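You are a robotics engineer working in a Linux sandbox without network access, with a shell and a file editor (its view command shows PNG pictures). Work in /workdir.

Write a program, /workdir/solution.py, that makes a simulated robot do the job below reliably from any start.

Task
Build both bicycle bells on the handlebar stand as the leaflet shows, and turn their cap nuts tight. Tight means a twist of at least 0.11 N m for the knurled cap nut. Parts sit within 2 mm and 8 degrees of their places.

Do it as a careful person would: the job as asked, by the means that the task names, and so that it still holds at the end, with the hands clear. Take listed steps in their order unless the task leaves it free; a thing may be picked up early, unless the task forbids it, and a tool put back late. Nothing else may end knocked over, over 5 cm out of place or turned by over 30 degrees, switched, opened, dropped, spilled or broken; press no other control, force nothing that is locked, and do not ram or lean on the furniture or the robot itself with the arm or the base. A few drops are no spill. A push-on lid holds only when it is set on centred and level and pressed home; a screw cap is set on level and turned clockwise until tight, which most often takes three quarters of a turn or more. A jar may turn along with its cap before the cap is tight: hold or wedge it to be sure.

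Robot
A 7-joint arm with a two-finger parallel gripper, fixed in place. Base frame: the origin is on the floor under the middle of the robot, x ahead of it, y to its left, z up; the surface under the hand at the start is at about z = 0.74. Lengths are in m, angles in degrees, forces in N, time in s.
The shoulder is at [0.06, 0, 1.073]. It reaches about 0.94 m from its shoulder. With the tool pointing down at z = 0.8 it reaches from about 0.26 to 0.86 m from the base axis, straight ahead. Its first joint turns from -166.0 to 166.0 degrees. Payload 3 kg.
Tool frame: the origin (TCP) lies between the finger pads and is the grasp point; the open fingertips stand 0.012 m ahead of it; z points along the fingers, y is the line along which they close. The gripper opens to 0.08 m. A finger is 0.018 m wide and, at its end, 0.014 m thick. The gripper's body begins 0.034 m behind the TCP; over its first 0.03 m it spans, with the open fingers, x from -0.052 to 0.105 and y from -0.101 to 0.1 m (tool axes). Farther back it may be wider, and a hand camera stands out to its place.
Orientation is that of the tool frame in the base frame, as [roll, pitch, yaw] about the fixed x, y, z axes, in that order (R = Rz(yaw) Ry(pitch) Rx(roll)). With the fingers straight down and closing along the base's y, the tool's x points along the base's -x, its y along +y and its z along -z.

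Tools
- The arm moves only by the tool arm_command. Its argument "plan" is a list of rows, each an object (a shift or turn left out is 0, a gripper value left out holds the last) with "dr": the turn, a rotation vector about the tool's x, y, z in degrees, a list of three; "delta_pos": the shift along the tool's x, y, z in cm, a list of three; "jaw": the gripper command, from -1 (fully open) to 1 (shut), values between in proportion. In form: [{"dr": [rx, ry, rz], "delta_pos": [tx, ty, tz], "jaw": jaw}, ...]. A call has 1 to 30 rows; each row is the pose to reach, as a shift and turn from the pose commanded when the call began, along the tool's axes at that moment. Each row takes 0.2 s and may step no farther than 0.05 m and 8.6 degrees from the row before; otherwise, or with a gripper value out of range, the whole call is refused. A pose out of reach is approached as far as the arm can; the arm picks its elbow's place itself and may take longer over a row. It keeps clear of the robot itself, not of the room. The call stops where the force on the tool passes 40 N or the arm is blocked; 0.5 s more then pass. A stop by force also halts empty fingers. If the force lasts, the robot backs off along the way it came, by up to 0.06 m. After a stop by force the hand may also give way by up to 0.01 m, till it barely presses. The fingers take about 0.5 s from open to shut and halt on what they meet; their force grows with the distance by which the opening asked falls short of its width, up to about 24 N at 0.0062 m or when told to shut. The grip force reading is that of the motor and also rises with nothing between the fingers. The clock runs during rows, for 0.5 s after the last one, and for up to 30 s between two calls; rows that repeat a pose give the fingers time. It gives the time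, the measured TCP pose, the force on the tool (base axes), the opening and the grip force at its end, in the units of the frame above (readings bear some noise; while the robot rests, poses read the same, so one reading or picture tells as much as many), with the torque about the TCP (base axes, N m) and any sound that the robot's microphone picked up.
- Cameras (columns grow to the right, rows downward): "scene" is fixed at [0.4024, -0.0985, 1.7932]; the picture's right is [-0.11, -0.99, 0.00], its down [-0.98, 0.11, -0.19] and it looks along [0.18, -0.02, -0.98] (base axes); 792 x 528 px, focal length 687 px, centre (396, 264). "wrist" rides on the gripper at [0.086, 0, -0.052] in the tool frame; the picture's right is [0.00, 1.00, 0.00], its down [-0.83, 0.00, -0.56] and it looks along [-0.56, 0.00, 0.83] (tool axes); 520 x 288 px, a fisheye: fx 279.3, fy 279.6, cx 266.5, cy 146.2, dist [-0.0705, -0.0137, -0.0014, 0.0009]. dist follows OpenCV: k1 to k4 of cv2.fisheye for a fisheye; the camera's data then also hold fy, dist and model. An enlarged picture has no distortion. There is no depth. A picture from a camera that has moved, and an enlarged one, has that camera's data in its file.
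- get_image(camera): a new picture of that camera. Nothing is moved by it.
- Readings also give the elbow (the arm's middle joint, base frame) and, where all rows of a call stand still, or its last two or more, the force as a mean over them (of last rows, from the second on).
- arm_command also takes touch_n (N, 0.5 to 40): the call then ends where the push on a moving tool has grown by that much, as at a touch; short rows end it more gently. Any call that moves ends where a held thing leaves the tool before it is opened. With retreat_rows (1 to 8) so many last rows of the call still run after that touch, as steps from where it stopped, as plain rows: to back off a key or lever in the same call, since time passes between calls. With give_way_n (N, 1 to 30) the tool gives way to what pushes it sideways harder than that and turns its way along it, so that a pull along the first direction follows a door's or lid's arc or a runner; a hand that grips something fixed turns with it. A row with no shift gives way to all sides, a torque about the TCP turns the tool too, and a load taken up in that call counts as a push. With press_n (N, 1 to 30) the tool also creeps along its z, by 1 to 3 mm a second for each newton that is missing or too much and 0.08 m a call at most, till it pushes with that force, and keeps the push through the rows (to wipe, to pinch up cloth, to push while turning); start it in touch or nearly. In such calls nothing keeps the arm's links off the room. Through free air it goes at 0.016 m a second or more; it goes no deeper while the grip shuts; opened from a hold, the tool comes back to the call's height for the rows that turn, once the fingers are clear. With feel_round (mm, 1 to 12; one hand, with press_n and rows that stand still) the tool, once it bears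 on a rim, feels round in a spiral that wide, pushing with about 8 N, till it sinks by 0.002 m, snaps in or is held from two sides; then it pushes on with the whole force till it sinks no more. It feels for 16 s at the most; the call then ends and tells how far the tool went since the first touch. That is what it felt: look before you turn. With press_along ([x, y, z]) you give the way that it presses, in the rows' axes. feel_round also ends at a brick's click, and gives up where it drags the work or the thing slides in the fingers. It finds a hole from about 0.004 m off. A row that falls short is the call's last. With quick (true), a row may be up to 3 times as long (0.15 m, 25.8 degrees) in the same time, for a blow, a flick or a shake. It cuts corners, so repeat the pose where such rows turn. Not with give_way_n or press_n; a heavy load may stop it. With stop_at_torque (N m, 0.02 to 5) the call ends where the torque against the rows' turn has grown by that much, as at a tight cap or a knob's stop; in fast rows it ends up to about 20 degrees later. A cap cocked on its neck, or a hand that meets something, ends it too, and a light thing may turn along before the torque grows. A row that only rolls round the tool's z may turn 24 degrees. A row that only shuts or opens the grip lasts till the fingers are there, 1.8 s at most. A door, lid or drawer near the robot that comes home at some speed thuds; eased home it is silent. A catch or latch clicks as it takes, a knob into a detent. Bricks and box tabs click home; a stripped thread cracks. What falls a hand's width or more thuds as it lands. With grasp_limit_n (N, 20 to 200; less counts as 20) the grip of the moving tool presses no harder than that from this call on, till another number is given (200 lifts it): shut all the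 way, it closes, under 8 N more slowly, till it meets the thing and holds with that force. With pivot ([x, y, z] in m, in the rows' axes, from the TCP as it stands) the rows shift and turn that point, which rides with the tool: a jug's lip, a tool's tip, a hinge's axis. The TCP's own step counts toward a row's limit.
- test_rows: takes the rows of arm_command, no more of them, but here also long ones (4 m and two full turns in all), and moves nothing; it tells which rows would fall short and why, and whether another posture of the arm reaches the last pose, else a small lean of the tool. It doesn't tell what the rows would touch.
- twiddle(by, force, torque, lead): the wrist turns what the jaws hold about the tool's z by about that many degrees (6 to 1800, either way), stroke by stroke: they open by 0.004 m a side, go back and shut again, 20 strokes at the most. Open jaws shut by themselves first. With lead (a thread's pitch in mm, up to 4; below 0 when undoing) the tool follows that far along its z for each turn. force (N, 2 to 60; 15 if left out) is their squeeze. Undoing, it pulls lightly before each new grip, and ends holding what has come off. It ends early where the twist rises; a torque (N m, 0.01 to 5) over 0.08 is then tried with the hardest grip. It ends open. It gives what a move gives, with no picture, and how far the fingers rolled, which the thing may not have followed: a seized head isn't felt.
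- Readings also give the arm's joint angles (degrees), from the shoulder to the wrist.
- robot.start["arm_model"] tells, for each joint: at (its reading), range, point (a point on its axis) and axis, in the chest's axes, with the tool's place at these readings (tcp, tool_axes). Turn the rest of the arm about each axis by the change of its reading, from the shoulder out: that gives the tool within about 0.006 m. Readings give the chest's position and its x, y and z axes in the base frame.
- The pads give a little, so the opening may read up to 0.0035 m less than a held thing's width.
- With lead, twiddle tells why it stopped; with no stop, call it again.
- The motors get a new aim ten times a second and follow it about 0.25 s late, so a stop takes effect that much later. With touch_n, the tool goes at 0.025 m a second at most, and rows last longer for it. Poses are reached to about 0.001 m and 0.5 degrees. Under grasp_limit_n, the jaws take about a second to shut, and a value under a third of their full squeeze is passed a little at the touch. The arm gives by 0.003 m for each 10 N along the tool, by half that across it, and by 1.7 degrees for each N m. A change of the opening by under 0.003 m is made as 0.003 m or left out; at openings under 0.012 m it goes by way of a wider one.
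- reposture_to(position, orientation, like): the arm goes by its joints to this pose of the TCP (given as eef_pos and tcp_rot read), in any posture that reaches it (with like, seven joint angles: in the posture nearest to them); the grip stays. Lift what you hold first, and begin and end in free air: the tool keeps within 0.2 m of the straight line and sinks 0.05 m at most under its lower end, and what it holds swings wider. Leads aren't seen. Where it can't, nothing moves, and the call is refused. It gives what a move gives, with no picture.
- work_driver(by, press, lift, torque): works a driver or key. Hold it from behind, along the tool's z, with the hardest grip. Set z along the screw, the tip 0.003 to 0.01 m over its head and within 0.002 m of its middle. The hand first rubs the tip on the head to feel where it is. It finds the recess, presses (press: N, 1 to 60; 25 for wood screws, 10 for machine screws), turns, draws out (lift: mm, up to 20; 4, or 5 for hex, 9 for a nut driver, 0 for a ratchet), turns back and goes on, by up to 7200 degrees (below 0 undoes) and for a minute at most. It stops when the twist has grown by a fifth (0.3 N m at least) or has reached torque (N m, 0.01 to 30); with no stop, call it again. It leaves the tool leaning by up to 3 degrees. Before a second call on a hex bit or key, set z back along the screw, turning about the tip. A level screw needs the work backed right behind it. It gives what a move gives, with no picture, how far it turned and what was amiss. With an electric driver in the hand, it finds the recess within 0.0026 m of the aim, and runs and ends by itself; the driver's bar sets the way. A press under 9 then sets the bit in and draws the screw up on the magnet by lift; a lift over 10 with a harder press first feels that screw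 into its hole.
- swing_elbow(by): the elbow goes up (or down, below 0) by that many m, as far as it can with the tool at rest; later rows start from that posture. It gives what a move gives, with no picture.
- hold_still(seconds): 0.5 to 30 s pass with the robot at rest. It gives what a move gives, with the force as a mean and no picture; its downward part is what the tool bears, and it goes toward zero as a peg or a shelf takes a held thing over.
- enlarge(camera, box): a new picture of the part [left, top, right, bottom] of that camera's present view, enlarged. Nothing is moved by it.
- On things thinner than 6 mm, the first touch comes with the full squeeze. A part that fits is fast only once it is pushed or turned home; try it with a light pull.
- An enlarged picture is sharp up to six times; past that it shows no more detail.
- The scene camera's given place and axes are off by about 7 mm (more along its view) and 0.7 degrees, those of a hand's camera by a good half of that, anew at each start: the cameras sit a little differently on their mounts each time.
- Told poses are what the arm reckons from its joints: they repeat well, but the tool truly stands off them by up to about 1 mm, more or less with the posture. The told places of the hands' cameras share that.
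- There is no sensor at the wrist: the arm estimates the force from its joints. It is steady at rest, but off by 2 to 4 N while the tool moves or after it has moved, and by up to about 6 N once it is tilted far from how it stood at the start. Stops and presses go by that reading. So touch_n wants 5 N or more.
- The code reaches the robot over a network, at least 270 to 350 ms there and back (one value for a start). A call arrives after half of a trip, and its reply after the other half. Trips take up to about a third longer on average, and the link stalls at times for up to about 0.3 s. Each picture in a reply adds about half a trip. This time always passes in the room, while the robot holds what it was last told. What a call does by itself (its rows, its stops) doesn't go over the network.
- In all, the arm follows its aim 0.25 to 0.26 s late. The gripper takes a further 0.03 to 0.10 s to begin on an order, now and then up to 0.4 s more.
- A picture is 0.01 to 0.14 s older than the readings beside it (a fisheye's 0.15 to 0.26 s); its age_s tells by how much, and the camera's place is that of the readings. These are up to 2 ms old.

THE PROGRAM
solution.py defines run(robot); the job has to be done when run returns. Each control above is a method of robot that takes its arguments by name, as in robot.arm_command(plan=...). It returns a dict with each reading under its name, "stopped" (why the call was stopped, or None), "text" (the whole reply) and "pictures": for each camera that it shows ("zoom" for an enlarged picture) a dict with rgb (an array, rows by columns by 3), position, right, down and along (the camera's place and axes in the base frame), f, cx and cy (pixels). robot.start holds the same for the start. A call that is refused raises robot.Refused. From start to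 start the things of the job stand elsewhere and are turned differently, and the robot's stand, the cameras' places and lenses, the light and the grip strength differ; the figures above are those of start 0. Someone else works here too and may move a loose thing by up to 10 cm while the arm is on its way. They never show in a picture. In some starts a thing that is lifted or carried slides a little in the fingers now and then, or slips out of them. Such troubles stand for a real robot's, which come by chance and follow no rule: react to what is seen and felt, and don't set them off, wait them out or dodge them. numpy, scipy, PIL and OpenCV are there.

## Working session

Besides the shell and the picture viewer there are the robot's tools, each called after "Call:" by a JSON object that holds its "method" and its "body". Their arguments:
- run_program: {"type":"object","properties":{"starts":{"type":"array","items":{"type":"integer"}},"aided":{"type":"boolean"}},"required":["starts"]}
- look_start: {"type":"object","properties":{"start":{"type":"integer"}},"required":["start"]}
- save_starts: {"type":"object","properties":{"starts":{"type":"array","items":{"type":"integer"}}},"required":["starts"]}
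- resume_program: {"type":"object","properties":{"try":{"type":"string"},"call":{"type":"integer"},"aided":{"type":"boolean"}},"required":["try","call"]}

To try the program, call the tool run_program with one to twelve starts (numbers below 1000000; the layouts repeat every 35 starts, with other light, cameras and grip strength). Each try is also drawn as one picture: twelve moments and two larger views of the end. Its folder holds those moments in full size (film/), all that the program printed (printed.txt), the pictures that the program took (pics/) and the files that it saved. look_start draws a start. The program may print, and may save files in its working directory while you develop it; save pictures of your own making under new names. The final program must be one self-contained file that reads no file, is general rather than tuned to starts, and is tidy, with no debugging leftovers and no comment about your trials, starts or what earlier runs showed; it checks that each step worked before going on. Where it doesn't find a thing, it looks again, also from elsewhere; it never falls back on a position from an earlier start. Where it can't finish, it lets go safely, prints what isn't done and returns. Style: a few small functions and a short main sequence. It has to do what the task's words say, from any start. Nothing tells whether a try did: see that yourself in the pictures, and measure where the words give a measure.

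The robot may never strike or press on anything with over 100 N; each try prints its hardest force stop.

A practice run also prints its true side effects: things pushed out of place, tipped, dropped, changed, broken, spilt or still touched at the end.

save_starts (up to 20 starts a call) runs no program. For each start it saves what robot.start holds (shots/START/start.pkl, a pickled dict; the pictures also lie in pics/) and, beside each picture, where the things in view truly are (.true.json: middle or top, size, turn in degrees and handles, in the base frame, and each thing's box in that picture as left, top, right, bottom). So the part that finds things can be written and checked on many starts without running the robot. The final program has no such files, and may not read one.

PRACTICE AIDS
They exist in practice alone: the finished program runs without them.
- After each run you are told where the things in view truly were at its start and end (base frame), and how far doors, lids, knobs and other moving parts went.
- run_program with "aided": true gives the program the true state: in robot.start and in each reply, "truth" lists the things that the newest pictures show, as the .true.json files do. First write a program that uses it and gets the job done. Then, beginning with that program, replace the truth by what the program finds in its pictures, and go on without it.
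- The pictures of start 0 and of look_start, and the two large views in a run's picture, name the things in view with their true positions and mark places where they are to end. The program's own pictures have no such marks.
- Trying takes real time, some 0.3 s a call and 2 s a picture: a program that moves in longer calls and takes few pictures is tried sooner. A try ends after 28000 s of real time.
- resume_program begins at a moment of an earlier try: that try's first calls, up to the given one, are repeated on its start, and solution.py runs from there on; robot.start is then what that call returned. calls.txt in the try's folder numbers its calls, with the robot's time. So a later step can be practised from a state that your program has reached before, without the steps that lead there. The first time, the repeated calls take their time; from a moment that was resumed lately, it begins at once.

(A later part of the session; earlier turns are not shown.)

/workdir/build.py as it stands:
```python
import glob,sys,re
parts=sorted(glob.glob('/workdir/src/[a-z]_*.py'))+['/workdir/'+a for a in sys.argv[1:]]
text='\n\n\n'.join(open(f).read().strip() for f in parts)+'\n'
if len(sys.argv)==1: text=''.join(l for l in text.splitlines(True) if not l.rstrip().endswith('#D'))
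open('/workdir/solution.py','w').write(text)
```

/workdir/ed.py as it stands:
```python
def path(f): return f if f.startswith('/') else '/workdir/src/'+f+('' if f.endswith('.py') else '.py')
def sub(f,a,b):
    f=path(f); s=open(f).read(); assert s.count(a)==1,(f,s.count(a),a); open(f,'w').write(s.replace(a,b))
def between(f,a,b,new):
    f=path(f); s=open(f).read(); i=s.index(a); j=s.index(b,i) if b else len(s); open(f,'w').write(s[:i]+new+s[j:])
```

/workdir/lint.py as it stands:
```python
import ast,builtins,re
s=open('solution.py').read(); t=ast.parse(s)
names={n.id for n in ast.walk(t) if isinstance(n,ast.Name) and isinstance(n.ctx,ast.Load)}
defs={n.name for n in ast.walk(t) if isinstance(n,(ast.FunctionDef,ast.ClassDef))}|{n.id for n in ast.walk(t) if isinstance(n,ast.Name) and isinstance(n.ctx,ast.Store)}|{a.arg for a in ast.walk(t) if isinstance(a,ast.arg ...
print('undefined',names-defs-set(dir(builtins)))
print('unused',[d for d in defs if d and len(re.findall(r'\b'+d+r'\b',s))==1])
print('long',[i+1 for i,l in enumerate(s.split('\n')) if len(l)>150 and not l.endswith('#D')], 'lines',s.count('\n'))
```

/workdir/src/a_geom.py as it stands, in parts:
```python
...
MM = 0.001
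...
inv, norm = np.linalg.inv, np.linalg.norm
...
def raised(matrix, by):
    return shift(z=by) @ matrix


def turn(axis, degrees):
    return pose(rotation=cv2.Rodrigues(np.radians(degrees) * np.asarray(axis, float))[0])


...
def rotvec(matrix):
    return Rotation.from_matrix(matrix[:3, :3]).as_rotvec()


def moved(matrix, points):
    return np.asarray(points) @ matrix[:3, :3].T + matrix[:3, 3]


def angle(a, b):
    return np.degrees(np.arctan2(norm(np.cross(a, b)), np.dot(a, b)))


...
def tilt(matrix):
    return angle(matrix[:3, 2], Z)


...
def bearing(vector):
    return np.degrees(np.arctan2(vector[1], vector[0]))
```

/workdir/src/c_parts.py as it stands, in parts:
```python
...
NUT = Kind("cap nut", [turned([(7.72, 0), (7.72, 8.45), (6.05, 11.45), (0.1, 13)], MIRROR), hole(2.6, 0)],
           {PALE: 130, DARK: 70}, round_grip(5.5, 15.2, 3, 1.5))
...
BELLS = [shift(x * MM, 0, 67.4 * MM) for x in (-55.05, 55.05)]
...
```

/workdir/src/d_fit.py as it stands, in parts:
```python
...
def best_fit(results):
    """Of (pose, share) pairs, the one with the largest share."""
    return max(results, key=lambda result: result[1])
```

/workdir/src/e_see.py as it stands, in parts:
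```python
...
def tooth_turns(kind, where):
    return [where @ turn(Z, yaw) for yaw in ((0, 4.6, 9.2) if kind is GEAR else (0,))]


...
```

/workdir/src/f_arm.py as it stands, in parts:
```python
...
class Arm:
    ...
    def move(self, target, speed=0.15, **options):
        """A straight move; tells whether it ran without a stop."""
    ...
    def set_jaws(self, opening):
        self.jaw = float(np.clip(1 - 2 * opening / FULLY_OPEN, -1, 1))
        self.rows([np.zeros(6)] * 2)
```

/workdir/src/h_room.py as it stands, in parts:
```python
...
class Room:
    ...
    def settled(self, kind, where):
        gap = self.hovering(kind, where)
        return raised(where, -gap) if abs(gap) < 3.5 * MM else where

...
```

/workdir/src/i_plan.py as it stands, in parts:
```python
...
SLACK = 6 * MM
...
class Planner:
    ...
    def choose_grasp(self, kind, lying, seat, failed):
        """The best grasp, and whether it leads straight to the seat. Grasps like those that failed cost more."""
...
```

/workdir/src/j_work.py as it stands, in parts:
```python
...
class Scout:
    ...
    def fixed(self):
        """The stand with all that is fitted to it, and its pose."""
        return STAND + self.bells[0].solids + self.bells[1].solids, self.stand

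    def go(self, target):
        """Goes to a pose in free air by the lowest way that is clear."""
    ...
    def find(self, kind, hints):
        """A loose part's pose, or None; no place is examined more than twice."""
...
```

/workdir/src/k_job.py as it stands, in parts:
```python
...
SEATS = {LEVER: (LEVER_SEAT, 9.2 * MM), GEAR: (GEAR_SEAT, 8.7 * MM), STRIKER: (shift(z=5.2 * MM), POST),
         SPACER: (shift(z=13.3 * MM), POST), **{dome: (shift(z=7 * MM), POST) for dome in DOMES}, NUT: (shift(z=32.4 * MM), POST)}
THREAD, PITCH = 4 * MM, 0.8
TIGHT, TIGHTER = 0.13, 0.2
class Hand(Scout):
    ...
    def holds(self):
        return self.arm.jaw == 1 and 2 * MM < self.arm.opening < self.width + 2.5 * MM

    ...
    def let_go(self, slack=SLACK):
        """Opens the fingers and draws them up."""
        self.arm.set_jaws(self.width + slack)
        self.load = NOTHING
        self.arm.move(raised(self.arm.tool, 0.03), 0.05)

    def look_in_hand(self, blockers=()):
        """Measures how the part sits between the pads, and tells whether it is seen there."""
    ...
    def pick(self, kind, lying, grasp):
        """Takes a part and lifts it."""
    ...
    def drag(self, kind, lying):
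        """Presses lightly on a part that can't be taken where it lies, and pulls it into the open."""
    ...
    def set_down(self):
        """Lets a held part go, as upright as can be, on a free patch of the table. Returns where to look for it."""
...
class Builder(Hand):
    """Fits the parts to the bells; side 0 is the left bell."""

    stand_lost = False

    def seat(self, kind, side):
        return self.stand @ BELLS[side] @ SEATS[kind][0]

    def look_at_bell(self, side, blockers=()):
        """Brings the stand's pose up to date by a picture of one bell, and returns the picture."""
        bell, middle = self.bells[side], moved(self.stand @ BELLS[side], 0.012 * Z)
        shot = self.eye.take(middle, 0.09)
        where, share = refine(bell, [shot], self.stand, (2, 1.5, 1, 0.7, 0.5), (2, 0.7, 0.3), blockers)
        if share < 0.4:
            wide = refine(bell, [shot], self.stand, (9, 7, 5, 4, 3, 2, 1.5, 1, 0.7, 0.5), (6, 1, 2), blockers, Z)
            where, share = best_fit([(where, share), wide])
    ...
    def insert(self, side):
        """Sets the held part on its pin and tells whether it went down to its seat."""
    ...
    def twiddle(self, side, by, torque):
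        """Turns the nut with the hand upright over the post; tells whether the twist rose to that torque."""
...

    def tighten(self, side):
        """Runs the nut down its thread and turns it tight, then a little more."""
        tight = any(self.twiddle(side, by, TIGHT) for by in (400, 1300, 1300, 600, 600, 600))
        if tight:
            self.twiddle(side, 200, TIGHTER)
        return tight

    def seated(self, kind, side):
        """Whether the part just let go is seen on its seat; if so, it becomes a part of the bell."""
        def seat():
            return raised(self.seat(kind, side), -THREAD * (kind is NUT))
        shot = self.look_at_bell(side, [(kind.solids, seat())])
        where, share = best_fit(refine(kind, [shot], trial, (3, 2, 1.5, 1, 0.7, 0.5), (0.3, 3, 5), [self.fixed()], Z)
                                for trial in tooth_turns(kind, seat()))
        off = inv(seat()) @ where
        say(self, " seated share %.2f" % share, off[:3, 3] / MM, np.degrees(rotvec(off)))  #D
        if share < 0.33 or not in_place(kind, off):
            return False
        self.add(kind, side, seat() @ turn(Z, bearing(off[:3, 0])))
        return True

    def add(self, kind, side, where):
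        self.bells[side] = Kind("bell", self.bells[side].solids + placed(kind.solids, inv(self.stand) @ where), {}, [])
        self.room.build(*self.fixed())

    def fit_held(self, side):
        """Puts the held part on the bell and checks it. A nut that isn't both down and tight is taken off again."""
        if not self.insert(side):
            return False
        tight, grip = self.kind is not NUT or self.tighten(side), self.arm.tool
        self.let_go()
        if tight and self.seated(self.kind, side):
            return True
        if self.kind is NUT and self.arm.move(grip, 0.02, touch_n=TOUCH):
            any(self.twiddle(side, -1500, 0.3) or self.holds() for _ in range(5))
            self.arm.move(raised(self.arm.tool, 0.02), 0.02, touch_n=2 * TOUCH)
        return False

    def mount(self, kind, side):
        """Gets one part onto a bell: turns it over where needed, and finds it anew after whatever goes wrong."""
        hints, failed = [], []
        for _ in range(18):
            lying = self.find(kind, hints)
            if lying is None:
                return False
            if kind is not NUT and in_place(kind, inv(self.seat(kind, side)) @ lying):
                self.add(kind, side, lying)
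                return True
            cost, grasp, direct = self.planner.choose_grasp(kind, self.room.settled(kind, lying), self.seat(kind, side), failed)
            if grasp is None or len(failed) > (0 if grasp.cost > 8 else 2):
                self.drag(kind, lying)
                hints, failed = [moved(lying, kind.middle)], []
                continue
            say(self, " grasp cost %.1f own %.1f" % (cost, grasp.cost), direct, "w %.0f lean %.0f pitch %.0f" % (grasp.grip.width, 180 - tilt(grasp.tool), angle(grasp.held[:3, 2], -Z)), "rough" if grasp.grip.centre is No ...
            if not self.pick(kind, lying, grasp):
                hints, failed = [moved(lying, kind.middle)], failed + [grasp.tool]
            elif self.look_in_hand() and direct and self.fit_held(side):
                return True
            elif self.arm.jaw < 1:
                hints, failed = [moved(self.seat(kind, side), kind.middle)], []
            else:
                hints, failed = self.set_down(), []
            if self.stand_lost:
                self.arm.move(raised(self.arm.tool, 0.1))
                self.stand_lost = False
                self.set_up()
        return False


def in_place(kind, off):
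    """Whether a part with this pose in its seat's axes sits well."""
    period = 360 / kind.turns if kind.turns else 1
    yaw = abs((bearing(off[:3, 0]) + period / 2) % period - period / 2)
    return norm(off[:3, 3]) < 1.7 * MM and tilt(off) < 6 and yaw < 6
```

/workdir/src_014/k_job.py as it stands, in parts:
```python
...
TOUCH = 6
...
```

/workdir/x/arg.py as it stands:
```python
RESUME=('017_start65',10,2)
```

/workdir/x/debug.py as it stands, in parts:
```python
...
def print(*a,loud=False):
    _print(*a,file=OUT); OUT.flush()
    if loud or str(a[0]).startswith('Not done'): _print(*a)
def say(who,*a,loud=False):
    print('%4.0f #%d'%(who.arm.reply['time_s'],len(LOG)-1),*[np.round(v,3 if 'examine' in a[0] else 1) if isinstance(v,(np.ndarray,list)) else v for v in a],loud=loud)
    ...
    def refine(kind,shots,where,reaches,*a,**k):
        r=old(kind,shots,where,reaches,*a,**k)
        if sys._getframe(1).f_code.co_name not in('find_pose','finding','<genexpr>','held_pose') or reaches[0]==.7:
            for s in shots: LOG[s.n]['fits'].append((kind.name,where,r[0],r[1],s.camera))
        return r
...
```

```bash
cd /workdir && export OMP_NUM_THREADS=1 OPENBLAS_NUM_THREADS=1 && python - <<'E'
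from ed import *
sub('k_job','''    stand_lost = False

    def seat(self, kind, side):
        return self.stand @ BELLS[side] @ SEATS[kind][0]
''','''    stand_lost = nut_tight = False

    def seat(self, kind, side):
        """Where a part is set on its pin."""
        return self.stand @ BELLS[side] @ SEATS[kind][0]

    def home(self, kind, side):
        """Where a part sits in the end."""
        return raised(self.seat(kind, side), -THREAD * (kind is NUT))
''')
between('k_job','    def tighten(self, side):','    def add(self','''    def tighten(self, side):
        """Runs the nut down its thread and turns it tight, then a little more."""
        self.nut_tight = any(self.twiddle(side, by, TIGHT) for by in (400, 1300, 1300, 600, 600, 600))
        if self.nut_tight:
            self.twiddle(side, 200, TIGHTER)

    def unscrew(self, side, grasp):
        """Takes a nut off its post again."""
        self.kind, self.width, self.held, self.nut_tight = NUT, grasp.grip.width * MM, grasp.held, False
        self.arm.set_jaws(self.width + SLACK)
        if self.go(raised(grasp.tool, 0.03)):
            any(self.twiddle(side, -1500, 0.3) or self.holds() for _ in range(5))
            if not (self.arm.move(raised(self.arm.tool, 0.03), 0.02, touch_n=TOUCH) and self.holds()):
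                self.let_go()

    def accept(self, kind, side, where):
        """Whether a part at this pose is fitted well; if so, it becomes a part of the bell."""
        off = inv(self.home(kind, side)) @ where
        if not in_place(kind, off) or (kind is NUT and not self.nut_tight):
            return False
        self.add(kind, side, self.home(kind, side) @ turn(Z, bearing(off[:3, 0])))
        return True

    def seated(self, kind, side):
        """Whether the part just let go is seen on its seat."""
        shot = self.look_at_bell(side, [(kind.solids, self.home(kind, side))])
        where, share = best_fit(refine(kind, [shot], trial, (3, 2, 1.5, 1, 0.7, 0.5), (0.3, 3, 5), [self.fixed()], Z)
                                for trial in tooth_turns(kind, self.home(kind, side)))
        off = inv(self.home(kind, side)) @ where  #D
        say(self, " seated share %.2f" % share, off[:3, 3] / MM, np.degrees(rotvec(off)))  #D
        return share > 0.33 and self.accept(kind, side, where)

''')
between('k_job','    def fit_held(self, side):','            if self.stand_lost:\n                self.arm.move(raised(self.arm.tool, 0.1))','''    def fit_held(self, side):
        """Puts the held part on the bell and checks it."""
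        if not self.insert(side):
            return False
        if self.kind is NUT:
            self.tighten(side)
        self.let_go()
        return self.seated(self.kind, side)

    def mount(self, kind, side):
        """Gets one part onto a bell: turns it over where needed, and finds it anew after whatever goes wrong."""
        hints, failed, self.nut_tight = [], [], False
        for _ in range(18):
            lying = self.find(kind, hints)
            if lying is None or self.accept(kind, side, lying):
                return lying is not None
            cost, grasp, direct = self.planner.choose_grasp(kind, self.room.settled(kind, lying), self.seat(kind, side), failed)
            if grasp: say(self, " grasp cost %.1f own %.1f" % (cost, grasp.cost), direct, "w %.0f lean %.0f pitch %.0f" % (grasp.grip.width, 180 - tilt(grasp.tool), angle(grasp.held[:3, 2], -Z)), "rough" if grasp.grip.centre is None else moved(grasp.held, np.array(grasp.grip.centre) * MM) / MM)  #D
            hints = [moved(lying, kind.middle)]
            if grasp is None or len(failed) > (0 if grasp.cost > 8 else 2):
                self.drag(kind, lying)
                failed = []
            elif kind is NUT and norm((lying - self.seat(kind, side))[:3, 3]) < 7 * MM:
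                self.unscrew(side, grasp)
                hints = self.set_down() if self.holds() else hints
            elif not self.pick(kind, lying, grasp):
                failed.append(grasp.tool)
            elif self.look_in_hand() and direct and self.fit_held(side):
                return True
            else:
                hints, failed = self.set_down() if self.arm.jaw == 1 else [moved(self.seat(kind, side), kind.middle)], []
''')
E
sed -n '/    def mount/,$p' src/k_job.py
cat > x/hook1.py <<'E'
_accept=Builder.accept
_n=[0]
def _a(self,kind,side,where):
    if kind is NUT and self.nut_tight and side==0 and _n[0]<1:
        _n[0]+=1; self.stand_lost=True; print('LIE'); return False
    if kind is NUT and self.nut_tight and side==1 and _n[0]<3:
        _n[0]+=1; print('LIE'); return False
    return _accept(self,kind,side,where)
Builder.accept=_a
E
python build.py x/debug.py x/resume.py x/hook1.py x/arg.py && python lint.py
```

```text
    def mount(self, kind, side):
        """Gets one part onto a bell: turns it over where needed, and finds it anew after whatever goes wrong."""
        hints, failed, self.nut_tight = [], [], False
        for _ in range(18):
            lying = self.find(kind, hints)
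            if lying is None or self.accept(kind, side, lying):
                return lying is not None
            cost, grasp, direct = self.planner.choose_grasp(kind, self.room.settled(kind, lying), self.seat(kind, side), failed)
            if grasp: say(self, " grasp cost %.1f own %.1f" % (cost, grasp.cost), direct, "w %.0f lean %.0f pitch %.0f" % (grasp.grip.width, 180 - tilt(grasp.tool), angle(grasp.held[:3, 2], -Z)), "rough" if grasp.grip.centre is None else moved(grasp.held, np.array(grasp.grip.centre) * MM) / MM)  #D
            hints = [moved(lying, kind.middle)]
            if grasp is None or len(failed) > (0 if grasp.cost > 8 else 2):
                self.drag(kind, lying)
                failed = []
            elif kind is NUT and norm((lying - self.seat(kind, side))[:3, 3]) < 7 * MM:
                self.unscrew(side, grasp)
                hints = self.set_down() if self.holds() else hints
            elif not self.pick(kind, lying, grasp):
                failed.append(grasp.tool)
            elif self.look_in_hand() and direct and self.fit_held(side):
                return True
            else:
                hints, failed = self.set_down() if self.arm.jaw == 1 else [moved(self.seat(kind, side), kind.middle)], []
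            if self.stand_lost:
                self.arm.move(raised(self.arm.tool, 0.1))
                self.stand_lost = False
                self.set_up()
        return False


def in_place(kind, off):
    """Whether a part with this pose in its seat's axes sits well."""
    period = 360 / kind.turns if kind.turns else 1
    yaw = abs((bearing(off[:3, 0]) + period / 2) % period - period / 2)
    return norm(off[:3, 3]) < 1.7 * MM and tilt(off) < 6 and yaw < 6
undefined set()
unused ['__getattr__']
long [721, 1581, 1587, 1607, 1623] lines 1656
```

```bash
cd /workdir && export OMP_NUM_THREADS=1 OPENBLAS_NUM_THREADS=1 && python - <<'E'
from ed import *
between('k_job','    def unscrew(self, side, grasp):','    def accept(','''    def rework(self, side, lying, grasp):
        """Goes back to a nut on its post: one that is down is turned tight, any other is taken off again."""
        self.kind, self.width, self.held, self.nut_tight = NUT, grasp.grip.width * MM, grasp.held, False
        self.arm.set_jaws(self.width + SLACK)
        if not self.go(raised(grasp.tool, 0.03)):
            return
        if in_place(NUT, inv(self.home(NUT, side)) @ lying):
            self.tighten(side)
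        else:
            any(self.twiddle(side, -1500, 0.3) or self.holds() for _ in range(5))
        if not (self.holds() and self.arm.move(raised(self.arm.tool, 0.03), 0.02, touch_n=TOUCH)):
            self.let_go()

''')
sub('k_job','self.unscrew(side, grasp)','self.rework(side, lying, grasp)')
E
cat > x/hook1.py <<'E'
_in_place=in_place
_n=[0]
def in_place(kind,off):
    b=BUILDER[0]; ok=_in_place(kind,off)
    if ok and kind is NUT:
        _n[0]+=1
        if _n[0]==1: b.stand_lost=True
        if _n[0] in (1,3,4,5): print('LIE',_n[0]); return False
    return ok
E
python build.py x/debug.py x/resume.py x/hook1.py x/arg.py && python lint.py
```

```text
undefined set()
unused ['__getattr__']
long [721, 1585, 1591, 1611, 1627] lines 1660
```

Call:
{"method": "resume_program", "body": {"try": "017_start65", "call": 293}}

```text
start 65: the program ran to its end; ended at 1617 s after 164 calls; force stops 1, the hardest at 40 N; side effects: none; picture: runs/025_start65/film.png
truly, at the start (base frame, m): bell stand middle [0.585, -0.005, 0.791], turned -129.0 degrees; thumb lever middle [0.688, 0.204, 0.758], turned -78.0 degrees; bell gear middle [0.471, 0.238, 0.744], turned 23.0 degrees; bell striker middle [0.514, 0.229, 0.745], turned 99.0 degrees; bell spacer middle [0.559, 0.191, 0.754], turned 123.0 degrees; red bell dome middle [0.689, -0.212, 0.761], turned -65.0 degrees; thumb lever middle [0.686, 0.341, 0.758], turned -3.0 degrees; bell gear middle [0.647, 0.222, 0.754], turned 77.0 degrees; bell striker middle [0.635, 0.332, 0.755], turned 87.0 degrees; bell spacer middle [0.597, 0.141, 0.744], turned 161.0 degrees; brass bell dome middle [0.582, -0.238, 0.761], turned -94.0 degrees; knurled cap nut middle [0.587, -0.317, 0.756],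 turned 157.0 degrees; knurled cap nut middle [0.678, -0.289, 0.756], turned -153.0 degrees; dome board middle [0.616, -0.245, 0.745], turned -96.0 degrees
truly, at the end (base frame, m): bell stand middle [0.584, -0.005, 0.791], turned -130.0 degrees; thumb lever middle [0.534, -0.03, 0.816], turned -75.0 degrees; red bell dome middle [0.619, 0.037, 0.825], turned -112.0 degrees; thumb lever middle [0.604, 0.054, 0.816], turned -76.0 degrees; brass bell dome middle [0.549, -0.047, 0.825], turned -46.0 degrees; knurled cap nut middle [0.619, 0.037, 0.842], turned 157.0 degrees; knurled cap nut middle [0.549, -0.047, 0.842], turned 39.0 degrees; dome board middle [0.616, -0.245, 0.745], turned -96.0 degrees; bell leaflet middle [0.893, -0.036, 0.873], turned -95.0 degrees; bell works board middle [0.62, 0.251, 0.748], turned -90.0 degrees
cap nut 0 True
cap nut 1 True
end t=1617 cpu 73 shots 50
```

```bash
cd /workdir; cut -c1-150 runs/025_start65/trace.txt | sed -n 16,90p
```

```text
  STOP t=849 the twist at the wrist rose to the torque asked for
 849 #13  twiddle 1300 0.13 767.0 the twist at the wrist rose to the torque asked for z 41.0
 868 #13  twiddle 200 0.2 200.0 None z 43.2
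 872 #14  bell share 0.53 [-0.1 -0.4  0.2]
 872 #14  seated share 0.66 [ 0.1  0.  -0.6] [ 0.8 -0.8  0.4]
LIE 1
stand [0.05, 0.32, -0.03, 0.23]
stand [0.05, 0.32, -0.03, 0.23, -0.03, -0.06, 0.01, -0.0]
stand [0.05, 0.32, -0.03, 0.23, -0.03, -0.06, 0.01, -0.0, 0.08, 0.58, 0.0, 0.49]
calibration [0.44, 0.28]
 979 #35 examine cap nut [0.619 0.038 0.846] share 0.70 agree 0.71 tilt 1 [0.619 0.038 0.84 ] R 4.1
cap nut 0 True
 990 #37 examine cap nut [ 0.681 -0.292  0.749] share 0.60 agree 0.81 tilt 2 [ 0.677 -0.288  0.755] R 4.1
 990 #37  grasp cost 0.7 own 0.6 True w 15 lean 2 pitch 0 [ 0. -0.  9.]
 999 #38  pre-grasp share 0.73 agree 0.82 [-0.2 -0.   0.1]
1003 #38  down miss [0.1 0.  0.5] F [ 0.6 -1.5  0.5]
1004 #38  gripped 14.0 F [-0.9 -1.4  1.3]
1007 #39  in hand share 0.70 [-0.1  0.1 -0.4] [-0.3 -2.5 -0.5]
1007 #39  seating cost 0.1
1015 #40  in hand share 0.82 [-0.1 -0.   0.1] [ 0.2 -0.  -1.4]
1015 #41  bell share 0.54 [-0.4  0.3  0.1]
1020 #41  insert miss [0.  0.4 0.3] F [ 0.4 -1.6 -0.2] True
1020 #41   off [-0.4 -0.2  0.3]
1020 #42  in hand share 0.80 [-0.1  0.   0. ] [-0.1 -0.4 -0.4]
1020 #42   off [ 0.  -0.2  0.3]
1048 #42  twiddle 400 0.13 400.0 None z 47.3
1111 #42  twiddle 1300 0.13 1000.0 None z 41.0
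1173 #42  twiddle 1300 0.13 900.0 None z 40.6
  STOP t=1193 the twist at the wrist rose to the torque asked for
1193 #42  twiddle 600 0.13 2.0 the twist at the wrist rose to the torque asked for z 42.5
  STOP t=1210 the twist at the wrist rose to the torque asked for
1210 #42  twiddle 200 0.2 94.0 the twist at the wrist rose to the torque asked for z 43.1
1213 #43  bell share 0.51 [-0.   0.4  0.3]
1213 #43  seated share 0.69 [ 0.2 -0.  -0.8] [ 0.5 -0.1 -0.2]
LIE 3
1222 #45 examine cap nut [ 0.549 -0.046  0.846] share 0.60 agree 0.76 tilt 0 [ 0.548 -0.047  0.841] R 4.1
LIE 4
1222 #45  grasp cost 0.7 own 0.6 True w 15 lean 0 pitch 0 [0. 0. 9.]
LIE 5
1304 #45  twiddle -1500 0.3 -519.0 None z 45.5
1368 #45  twiddle -1500 0.3 -740.0 None z 45.7
  STOP t=1441 it turns too hard, or the strokes slip, at about 0.24 N m
1441 #45  twiddle -1500 0.3 -401.0 it turns too hard, or the strokes slip, at about 0.24 N m z 44.7
1511 #45  twiddle -1500 0.3 -736.0 None z 45.7
  STOP t=1548 the twist at the wrist rose to the torque asked for
1548 #45  twiddle -1500 0.3 -185.0 the twist at the wrist rose to the torque asked for z 43.8
1560 #47 examine cap nut [ 0.548 -0.047  0.841] share 0.67 agree 0.69 tilt 2 [ 0.548 -0.047  0.84 ] R 4.2
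1560 #47  grasp cost 0.7 own 0.6 True w 15 lean 2 pitch 0 [-0. -0.  9.]
  STOP t=1583 the twist at the wrist rose to the torque asked for
1583 #47  twiddle 400 0.13 12.0 the twist at the wrist rose to the torque asked for z 43.8
1604 #47  twiddle 200 0.2 200.0 None z 43.1
1612 #49 examine cap nut [ 0.548 -0.047  0.84 ] share 0.69 agree 0.72 tilt 0 [ 0.548 -0.047  0.84 ] R 4.3
cap nut 1 True
end t=1617 cpu 73 shots 50
```

```bash
cd /workdir && export OMP_NUM_THREADS=1 OPENBLAS_NUM_THREADS=1 && python build.py x/debug.py && python lint.py && rm -rf src_026 && cp -r src src_026; df -h . | tail -1
```

```text
undefined set()
unused []
long [721, 1585, 1591, 1611, 1627] lines 1627
/dev/vda        252G  2.7G   79G   4% /
```

Call:
{"method": "run_program", "body": {"starts": [53,35,38,39,40,56,60,63,36,43,45,96]}}

```text
start 53: the program ran to its end; ended at 1381 s after 507 calls; force stops 0; side effects: none; picture: runs/026_start53/film.png
truly, at the start (base frame, m): bell stand middle [0.599, 0.493, 0.791], turned 31.0 degrees; thumb lever middle [0.475, 0.546, 0.758], turned -108.0 degrees; bell gear middle [0.376, 0.495, 0.744], turned 133.0 degrees; bell striker middle [0.343, 0.606, 0.745], turned -149.0 degrees; bell spacer middle [0.345, 0.522, 0.744], turned -79.0 degrees; red bell dome middle [0.7, 0.277, 0.758], turned 46.0 degrees; thumb lever middle [0.375, 0.707, 0.758], turned 99.0 degrees; bell gear middle [0.511, 0.583, 0.754], turned 53.0 degrees; bell striker middle [0.491, 0.688, 0.755], turned 71.0 degrees; bell spacer middle [0.328, 0.69, 0.744], turned -13.0 degrees; brass bell dome middle [0.896, 0.309, 0.759], turned -24.0 degrees; knurled cap nut middle [0.793, 0.206, 0.756], turned -142.0 degrees; knurled cap nut middle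 [0.726, 0.343, 0.746], turned -67.0 degrees
truly, at the end (base frame, m): bell stand middle [0.598, 0.492, 0.791], turned 31.0 degrees; thumb lever middle [0.56, 0.443, 0.816], turned 90.0 degrees; red bell dome middle [0.551, 0.464, 0.825], turned 71.0 degrees; thumb lever middle [0.654, 0.5, 0.816], turned 88.0 degrees; brass bell dome middle [0.645, 0.521, 0.825], turned -40.0 degrees; knurled cap nut middle [0.551, 0.464, 0.842], turned -146.0 degrees; knurled cap nut middle [0.645, 0.521, 0.842], turned 179.0 degrees; bell leaflet middle [0.864, 0.612, 0.873], turned -50.0 degrees; bell works board middle [0.438, 0.651, 0.748], turned -45.0 degrees; dome board middle [0.799, 0.29, 0.745], turned -45.0 degrees
end t=1381 cpu 158 shots 167

start 35: the program ran to its end; ended at 1526 s after 552 calls; force stops 0; side effects: none; picture: runs/026_start35/film.png
truly, at the start (base frame, m): bell stand middle [0.659, -0.195, 0.791], turned 31.0 degrees; thumb lever middle [0.695, -0.027, 0.758], turned 46.0 degrees; bell gear middle [0.525, 0.073, 0.744], turned -17.0 degrees; bell striker middle [0.58, -0.024, 0.755], turned 24.0 degrees; bell spacer middle [0.487, 0.009, 0.744], turned 173.0 degrees; red bell dome middle [0.679, -0.403, 0.76], turned -107.0 degrees; thumb lever middle [0.628, 0.175, 0.746], turned -5.0 degrees; bell gear middle [0.631, 0.076, 0.754], turned 162.0 degrees; bell striker middle [0.578, 0.119, 0.755], turned 169.0 degrees; bell spacer middle [0.722, 0.145, 0.744], turned -27.0 degrees; brass bell dome middle [0.659, -0.55, 0.76], turned -161.0 degrees; knurled cap nut middle [0.634, -0.481, 0.756], turned 170.0 degrees; knurled cap nut middle [0.596, -0.537, 0.756], turned 179.0 degrees; bell works board middle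 [0.62, 0.05, 0.748], turned -90.0 degrees
truly, at the end (base frame, m): bell stand middle [0.659, -0.195, 0.791], turned 31.0 degrees; thumb lever middle [0.621, -0.245, 0.816], turned 88.0 degrees; red bell dome middle [0.612, -0.223, 0.825], turned -153.0 degrees; thumb lever middle [0.714, -0.187, 0.816], turned 89.0 degrees; brass bell dome middle [0.706, -0.166, 0.825], turned 66.0 degrees; knurled cap nut middle [0.706, -0.166, 0.842], turned 135.0 degrees; knurled cap nut middle [0.612, -0.224, 0.842], turned -169.0 degrees; bell leaflet middle [0.915, -0.189, 0.873], turned -89.0 degrees; bell works board middle [0.62, 0.05, 0.748], turned -90.0 degrees; dome board middle [0.613, -0.463, 0.745], turned -91.0 degrees
end t=1526 cpu 175 shots 179

start 38: the program ran to its end; ended at 1499 s after 518 calls; force stops 0; side effects: none; picture: runs/026_start38/film.png
truly, at the start (base frame, m): bell stand middle [0.606, -0.189, 0.791], turned 29.0 degrees; thumb lever middle [0.616, -0.005, 0.758], turned -34.0 degrees; bell gear middle [0.498, 0.088, 0.744], turned -96.0 degrees; bell striker middle [0.535, 0.045, 0.746], turned -153.0 degrees; bell spacer middle [0.571, 0.101, 0.754], turned 115.0 degrees; red bell dome middle [0.583, -0.49, 0.761], turned -25.0 degrees; thumb lever middle [0.598, 0.227, 0.746], turned -6.0 degrees; bell gear middle [0.706, 0.159, 0.744], turned -134.0 degrees; bell striker middle [0.721, 0.043, 0.745], turned -89.0 degrees; bell spacer middle [0.634, 0.175, 0.754], turned 142.0 degrees; brass bell dome middle [0.552, -0.346, 0.759], turned 56.0 degrees; knurled cap nut middle [0.58, -0.43, 0.756], turned -8.0 degrees; knurled cap nut middle [0.657, -0.48, 0.756], turned 43.0 degrees; dome board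 middle [0.617, -0.411, 0.745], turned -88.0 degrees
truly, at the end (base frame, m): bell stand middle [0.605, -0.189, 0.791], turned 29.0 degrees; thumb lever middle [0.565, -0.237, 0.816], turned 86.0 degrees; red bell dome middle [0.557, -0.216, 0.825], turned -74.0 degrees; thumb lever middle [0.661, -0.184, 0.816], turned 85.0 degrees; brass bell dome middle [0.654, -0.163, 0.825], turned -53.0 degrees; knurled cap nut middle [0.557, -0.215, 0.842], turned -114.0 degrees; knurled cap nut middle [0.654, -0.163, 0.842], turned 73.0 degrees; bell leaflet middle [0.89, -0.266, 0.873], turned -83.0 degrees; dome board middle [0.617, -0.412, 0.745], turned -88.0 degrees; bell works board middle [0.618, 0.105, 0.748], turned -90.0 degrees
end t=1499 cpu 178 shots 156

start 39: the program ran to its end; ended at 1386 s after 505 calls; force stops 0; side effects: none; picture: runs/026_start39/film.png
truly, at the start (base frame, m): bell stand middle [0.707, -0.037, 0.791], turned 32.0 degrees; thumb lever middle [0.72, 0.257, 0.758], turned 5.0 degrees; bell gear middle [0.714, 0.132, 0.754], turned -158.0 degrees; bell striker middle [0.719, 0.188, 0.755], turned -2.0 degrees; bell spacer middle [0.641, 0.225, 0.744], turned -177.0 degrees; red bell dome middle [0.696, -0.39, 0.758], turned -148.0 degrees; thumb lever middle [0.845, 0.183, 0.758], turned -33.0 degrees; bell gear middle [0.702, 0.288, 0.754], turned 103.0 degrees; bell striker middle [0.742, 0.088, 0.746], turned 13.0 degrees; bell spacer middle [0.777, 0.135, 0.754], turned -142.0 degrees; brass bell dome middle [0.755, -0.292, 0.761], turned 60.0 degrees; knurled cap nut middle [0.828, -0.379, 0.756], turned 129.0 degrees; knurled cap nut middle [0.834, -0.308, 0.756], turned 104.0 degrees
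truly, at the end (base frame, m): bell stand middle [0.707, -0.037, 0.791], turned 32.0 degrees; thumb lever middle [0.762, -0.029, 0.816], turned 87.0 degrees; red bell dome middle [0.66, -0.066, 0.825], turned -36.0 degrees; thumb lever middle [0.669, -0.087, 0.816], turned 89.0 degrees; brass bell dome middle [0.754, -0.008, 0.825], turned 146.0 degrees; knurled cap nut middle [0.66, -0.066, 0.842], turned -127.0 degrees; knurled cap nut middle [0.754, -0.008, 0.842], turned -90.0 degrees; bell works board middle [0.764, 0.2, 0.748], turned -85.0 degrees; bell leaflet middle [1.051, -0.092, 0.873], turned -81.0 degrees; dome board middle [0.762, -0.314, 0.745], turned -93.0 degrees
end t=1386 cpu 158 shots 162

start 40: the program ran to its end; ended at 1620 s after 604 calls; force stops 0; side effects: none; picture: runs/026_start40/film.png
truly, at the start (base frame, m): bell stand middle [0.618, -0.01, 0.791], turned -63.0 degrees; thumb lever middle [0.592, 0.319, 0.758], turned -7.0 degrees; bell gear middle [0.463, 0.187, 0.744], turned 70.0 degrees; bell striker middle [0.533, 0.191, 0.747], turned -35.0 degrees; bell spacer middle [0.493, 0.259, 0.744], turned -168.0 degrees; red bell dome middle [0.658, -0.225, 0.761], turned 90.0 degrees; thumb lever middle [0.621, 0.388, 0.746], turned 156.0 degrees; bell gear middle [0.662, 0.263, 0.754], turned 83.0 degrees; bell striker middle [0.629, 0.202, 0.755], turned -143.0 degrees; bell spacer middle [0.546, 0.356, 0.746], turned -99.0 degrees; brass bell dome middle [0.582, -0.225, 0.761], turned 90.0 degrees; knurled cap nut middle [0.547, -0.304, 0.756], turned -40.0 degrees; knurled cap nut middle [0.551, -0.339, 0.756], turned 70.0 degrees; dome board middle [0.62, -0.26, 0.745], turned -90.0 degrees
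truly, at the end (base frame, m): bell stand middle [0.617, -0.01, 0.791], turned -63.0 degrees; thumb lever middle [0.621, -0.066, 0.816], turned -6.0 degrees; red bell dome middle [0.592, 0.039, 0.825], turned 33.0 degrees; thumb lever middle [0.571, 0.032, 0.816], turned -6.0 degrees; brass bell dome middle [0.642, -0.059, 0.825], turned 106.0 degrees; knurled cap nut middle [0.592, 0.039, 0.842], turned -34.0 degrees; knurled cap nut middle [0.642, -0.059, 0.842], turned 110.0 degrees; dome board middle [0.62, -0.26, 0.745], turned -90.0 degrees; bell leaflet middle [0.894, 0.072, 0.873], turned -79.0 degrees; bell works board middle [0.623, 0.255, 0.748], turned -97.0 degrees
end t=1620 cpu 167 shots 187

start 56: the program ran to its end; ended at 1384 s after 461 calls; force stops 0; side effects: none; picture: runs/026_start56/film.png
truly, at the start (base frame, m): bell stand middle [0.559, 0.47, 0.791], turned -170.0 degrees; thumb lever middle [0.326, 0.72, 0.758], turned 163.0 degrees; bell gear middle [0.372, 0.667, 0.754], turned 141.0 degrees; bell striker middle [0.349, 0.628, 0.746], turned -43.0 degrees; bell spacer middle [0.323, 0.567, 0.744], turned 122.0 degrees; red bell dome middle [0.778, 0.39, 0.761], turned 28.0 degrees; thumb lever middle [0.395, 0.793, 0.76], turned 178.0 degrees; bell gear middle [0.447, 0.693, 0.755], turned 57.0 degrees; bell striker middle [0.45, 0.608, 0.755], turned 142.0 degrees; bell spacer middle [0.39, 0.712, 0.754], turned 26.0 degrees; brass bell dome middle [0.705, 0.323, 0.761], turned 133.0 degrees; knurled cap nut middle [0.807, 0.295, 0.756], turned -82.0 degrees; knurled cap nut middle [0.681, 0.398, 0.746], turned -144.0 degrees
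truly, at the end (base frame, m): bell stand middle [0.559, 0.47, 0.791], turned -170.0 degrees; thumb lever middle [0.612, 0.503, 0.816], turned -113.0 degrees; red bell dome middle [0.612, 0.48, 0.825], turned -114.0 degrees; thumb lever middle [0.504, 0.483, 0.816], turned -113.0 degrees; brass bell dome middle [0.505, 0.46, 0.825], turned 141.0 degrees; knurled cap nut middle [0.613, 0.48, 0.842], turned -106.0 degrees; knurled cap nut middle [0.504, 0.46, 0.842], turned -86.0 degrees; bell works board middle [0.405, 0.69, 0.748], turned -39.0 degrees; dome board middle [0.757, 0.323, 0.745], turned -47.0 degrees; bell leaflet middle [0.75, 0.733, 0.873], turned -38.0 degrees
end t=1384 cpu 149 shots 137

start 60: the program ran to its end; ended at 1344 s after 444 calls; force stops 0; side effects: none; picture: runs/026_start60/film.png
truly, at the start (base frame, m): bell stand middle [0.675, -0.063, 0.791], turned -62.0 degrees; thumb lever middle [0.58, 0.277, 0.754], turned -155.0 degrees; bell gear middle [0.538, 0.22, 0.744], turned 52.0 degrees; bell striker middle [0.584, 0.148, 0.746], turned -132.0 degrees; bell spacer middle [0.54, 0.132, 0.744], turned -66.0 degrees; red bell dome middle [0.714, -0.302, 0.761], turned 61.0 degrees; thumb lever middle [0.661, 0.259, 0.758], turned -134.0 degrees; bell gear middle [0.729, 0.202, 0.754], turned -48.0 degrees; bell striker middle [0.661, 0.081, 0.745], turned 18.0 degrees; bell spacer middle [0.708, 0.125, 0.754], turned 90.0 degrees; brass bell dome middle [0.631, -0.287, 0.761], turned -5.0 degrees; knurled cap nut middle [0.585, -0.389, 0.747], turned 168.0 degrees; knurled cap nut middle [0.586, -0.223, 0.746], turned 96.0 degrees; bell works board middle [0.67, 0.2, 0.748], turned -90.0 degrees
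truly, at the end (base frame, m): bell stand middle [0.675, -0.062, 0.791], turned -62.0 degrees; thumb lever middle [0.627, -0.022, 0.816], turned -5.0 degrees; red bell dome middle [0.648, -0.014, 0.825], turned 136.0 degrees; thumb lever middle [0.68, -0.118, 0.816], turned -5.0 degrees; brass bell dome middle [0.701, -0.111, 0.825], turned -158.0 degrees; knurled cap nut middle [0.701, -0.111, 0.842], turned 4.0 degrees; knurled cap nut middle [0.648, -0.014, 0.842], turned 148.0 degrees; dome board middle [0.669, -0.302, 0.745], turned -94.0 degrees; bell leaflet middle [0.957, 0.021, 0.873], turned -88.0 degrees; bell works board middle [0.67, 0.201, 0.748], turned -90.0 degrees
end t=1343 cpu 153 shots 133

start 63: the program ran to its end; ended at 1396 s after 488 calls; force stops 0; side effects: none; picture: runs/026_start63/film.png
truly, at the start (base frame, m): bell stand middle [0.625, 0.449, 0.791], turned 22.0 degrees; thumb lever middle [0.474, 0.517, 0.746], turned -135.0 degrees; bell gear middle [0.445, 0.594, 0.754], turned -152.0 degrees; bell striker middle [0.346, 0.53, 0.745], turned -139.0 degrees; bell spacer middle [0.365, 0.626, 0.754], turned -148.0 degrees; red bell dome middle [0.827, 0.342, 0.761], turned -1.0 degrees; thumb lever middle [0.402, 0.69, 0.758], turned 139.0 degrees; bell gear middle [0.457, 0.686, 0.754], turned 135.0 degrees; bell striker middle [0.488, 0.626, 0.755], turned -98.0 degrees; bell spacer middle [0.306, 0.664, 0.744], turned 153.0 degrees; brass bell dome middle [0.704, 0.318, 0.761], turned 168.0 degrees; knurled cap nut middle [0.742, 0.379, 0.747], turned 84.0 degrees; knurled cap nut middle [0.823, 0.163, 0.747], turned 38.0 degrees
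truly, at the end (base frame, m): bell stand middle [0.624, 0.449, 0.791], turned 22.0 degrees; thumb lever middle [0.68, 0.448, 0.816], turned 80.0 degrees; red bell dome middle [0.573, 0.428, 0.825], turned -172.0 degrees; thumb lever middle [0.579, 0.406, 0.816], turned 79.0 degrees; brass bell dome middle [0.675, 0.469, 0.825], turned 61.0 degrees; knurled cap nut middle [0.675, 0.469, 0.842], turned -88.0 degrees; knurled cap nut middle [0.573, 0.428, 0.842], turned -18.0 degrees; bell leaflet middle [0.884, 0.61, 0.873], turned -51.0 degrees; dome board middle [0.79, 0.29, 0.745], turned -47.0 degrees; bell works board middle [0.438, 0.651, 0.748], turned -45.0 degrees
end t=1396 cpu 147 shots 144

start 36: the program ran to its end; ended at 1380 s after 471 calls; force stops 0; side effects: none; picture: runs/026_start36/film.png
truly, at the start (base frame, m): bell stand middle [0.548, 0.417, 0.791], turned 30.0 degrees; thumb lever middle [0.55, 0.585, 0.746], turned 51.0 degrees; bell gear middle [0.37, 0.554, 0.754], turned 101.0 degrees; bell striker middle [0.306, 0.504, 0.745], turned 171.0 degrees; bell spacer middle [0.358, 0.602, 0.754], turned 52.0 degrees; red bell dome middle [0.753, 0.177, 0.761], turned -168.0 degrees; thumb lever middle [0.365, 0.662, 0.758], turned 22.0 degrees; bell gear middle [0.399, 0.618, 0.754], turned 4.0 degrees; bell striker middle [0.453, 0.619, 0.755], turned -135.0 degrees; bell spacer middle [0.342, 0.706, 0.744], turned 102.0 degrees; brass bell dome middle [0.859, 0.261, 0.758], turned -127.0 degrees; knurled cap nut middle [0.837, 0.189, 0.746], turned 48.0 degrees; knurled cap nut middle [0.786, 0.302, 0.756], turned 112.0 degrees; bell works board middle [0.403, 0.615, 0.748], turned -45.0 degrees
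truly, at the end (base frame, m): bell stand middle [0.548, 0.417, 0.791], turned 30.0 degrees; thumb lever middle [0.603, 0.424, 0.816], turned 86.0 degrees; red bell dome middle [0.5, 0.39, 0.825], turned 68.0 degrees; thumb lever middle [0.509, 0.368, 0.816], turned 85.0 degrees; brass bell dome middle [0.595, 0.445, 0.825], turned 92.0 degrees; knurled cap nut middle [0.595, 0.445, 0.842], turned 74.0 degrees; knurled cap nut middle [0.5, 0.39, 0.842], turned -39.0 degrees; bell leaflet middle [0.763, 0.645, 0.873], turned -47.0 degrees; dome board middle [0.754, 0.259, 0.745], turned -47.0 degrees; bell works board middle [0.403, 0.615, 0.748], turned -45.0 degrees
end t=1380 cpu 156 shots 138

start 43: the program ran to its end; ended at 1343 s after 457 calls; force stops 0; side effects: none; picture: runs/026_start43/film.png
truly, at the start (base frame, m): bell stand middle [0.52, 0.463, 0.791], turned -133.0 degrees; thumb lever middle [0.437, 0.587, 0.758], turned -86.0 degrees; bell gear middle [0.324, 0.58, 0.754], turned 171.0 degrees; bell striker middle [0.351, 0.537, 0.755], turned -158.0 degrees; bell spacer middle [0.219, 0.554, 0.744], turned -21.0 degrees; red bell dome middle [0.693, 0.3, 0.761], turned 136.0 degrees; thumb lever middle [0.349, 0.701, 0.758], turned 124.0 degrees; bell gear middle [0.374, 0.602, 0.754], turned 138.0 degrees; bell striker middle [0.294, 0.66, 0.755], turned -91.0 degrees; bell spacer middle [0.211, 0.643, 0.744], turned 23.0 degrees; brass bell dome middle [0.641, 0.245, 0.761], turned 136.0 degrees; knurled cap nut middle [0.7, 0.214, 0.756], turned -126.0 degrees; knurled cap nut middle [0.737, 0.17, 0.747], turned 46.0 degrees; bell works board middle [0.332, 0.615, 0.748], turned -45.0 degrees
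truly, at the end (base frame, m): bell stand middle [0.519, 0.463, 0.791], turned -133.0 degrees; thumb lever middle [0.543, 0.522, 0.816], turned -77.0 degrees; red bell dome middle [0.556, 0.504, 0.825], turned 101.0 degrees; thumb lever middle [0.469, 0.441, 0.816], turned -80.0 degrees; brass bell dome middle [0.482, 0.423, 0.825], turned 48.0 degrees; knurled cap nut middle [0.557, 0.504, 0.842], turned -180.0 degrees; knurled cap nut middle [0.482, 0.423, 0.842], turned -136.0 degrees; bell works board middle [0.332, 0.615, 0.748], turned -45.0 degrees; bell leaflet middle [0.699, 0.66, 0.873], turned -42.0 degrees; dome board middle [0.692, 0.249, 0.745], turned -44.0 degrees
end t=1343 cpu 146 shots 139

start 45: the program ran to its end; ended at 1293 s after 542 calls; force stops 0; side effects: none; picture: runs/026_start45/film.png
truly, at the start (base frame, m): bell stand middle [0.62, 0.312, 0.791], turned 74.0 degrees; thumb lever middle [0.435, 0.454, 0.754], turned -137.0 degrees; bell gear middle [0.3, 0.495, 0.744], turned 68.0 degrees; bell striker middle [0.349, 0.468, 0.745], turned -91.0 degrees; bell spacer middle [0.377, 0.511, 0.744], turned 5.0 degrees; red bell dome middle [0.801, 0.271, 0.761], turned 135.0 degrees; thumb lever middle [0.359, 0.665, 0.754], turned 131.0 degrees; bell gear middle [0.439, 0.65, 0.754], turned -150.0 degrees; bell striker middle [0.563, 0.594, 0.745], turned -39.0 degrees; bell spacer middle [0.356, 0.615, 0.754], turned 141.0 degrees; brass bell dome middle [0.784, 0.144, 0.761], turned -23.0 degrees; knurled cap nut middle [0.888, 0.148, 0.747], turned 61.0 degrees; knurled cap nut middle [0.862, 0.247, 0.756], turned -41.0 degrees
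truly, at the end (base frame, m): bell stand middle [0.619, 0.312, 0.791], turned 75.0 degrees; thumb lever middle [0.655, 0.356, 0.816], turned 132.0 degrees; bell gear middle [0.633, 0.381, 0.812], turned 30.0 degrees; bell striker middle [0.605, 0.259, 0.817], turned -105.0 degrees; bell spacer middle [0.377, 0.511, 0.744], turned 5.0 degrees; red bell dome middle [0.801, 0.271, 0.761], turned 135.0 degrees; thumb lever middle [0.626, 0.249, 0.816], turned 133.0 degrees; bell gear middle [0.603, 0.274, 0.812], turned -34.0 degrees; bell striker middle [0.625, 0.617, 0.745], turned -118.0 degrees; bell spacer middle [0.356, 0.615, 0.754], turned 141.0 degrees; brass bell dome middle [0.784, 0.144, 0.761], turned -23.0 degrees; knurled cap nut middle [0.888, 0.148, 0.747], turned 61.0 degrees; knurled cap nut middle [0.862, 0.247, 0.756], turned -41.0 degrees; dome board middle [0.799, 0.219, 0.745], turned -45.0 degrees; bell leaflet middle [0.746, 0.667, 0.873], turned -42.0 degrees; bell works board middle [0.438, 0.58, 0.748], turned -45.0 degrees
Not done: striker of the right bell, spacer of the left bell, spacer of the right bell, red dome of the left bell, brass dome of the right bell, cap nut of the left bell, cap nut of the right bell
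end t=1293 cpu 226 shots 173

start 96: the program ran to its end; ended at 1169 s after 388 calls; force stops 0; side effects: none; picture: runs/026_start96/film.png
truly, at the start (base frame, m): bell stand middle [0.61, 0.379, 0.791], turned -15.0 degrees; thumb lever middle [0.383, 0.657, 0.758], turned -138.0 degrees; bell gear middle [0.466, 0.508, 0.754], turned 17.0 degrees; bell striker middle [0.372, 0.421, 0.745], turned 179.0 degrees; bell spacer middle [0.281, 0.494, 0.744], turned -120.0 degrees; red bell dome middle [0.773, 0.263, 0.761], turned 165.0 degrees; thumb lever middle [0.499, 0.586, 0.758], turned -41.0 degrees; bell gear middle [0.57, 0.564, 0.745], turned -74.0 degrees; bell striker middle [0.448, 0.579, 0.755], turned -47.0 degrees; bell spacer middle [0.319, 0.638, 0.744], turned -8.0 degrees; brass bell dome middle [0.775, 0.125, 0.758], turned 42.0 degrees; knurled cap nut middle [0.863, 0.243, 0.756], turned -131.0 degrees; knurled cap nut middle [0.878, 0.198, 0.756], turned -28.0 degrees; dome board middle [0.795, 0.221, 0.745], turned -50.0 degrees
truly, at the end (base frame, m): bell stand middle [0.609, 0.379, 0.791], turned -15.0 degrees; thumb lever middle [0.653, 0.344, 0.816], turned 41.0 degrees; red bell dome middle [0.557, 0.394, 0.825], turned 89.0 degrees; thumb lever middle [0.547, 0.373, 0.816], turned 41.0 degrees; brass bell dome middle [0.662, 0.364, 0.825], turned -6.0 degrees; knurled cap nut middle [0.662, 0.364, 0.842], turned 77.0 degrees; knurled cap nut middle [0.556, 0.393, 0.842], turned 162.0 degrees; bell leaflet middle [0.847, 0.553, 0.873], turned -51.0 degrees; dome board middle [0.795, 0.221, 0.745], turned -50.0 degrees; bell works board middle [0.438, 0.58, 0.748], turned -45.0 degrees
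end t=1169 cpu 127 shots 123
```

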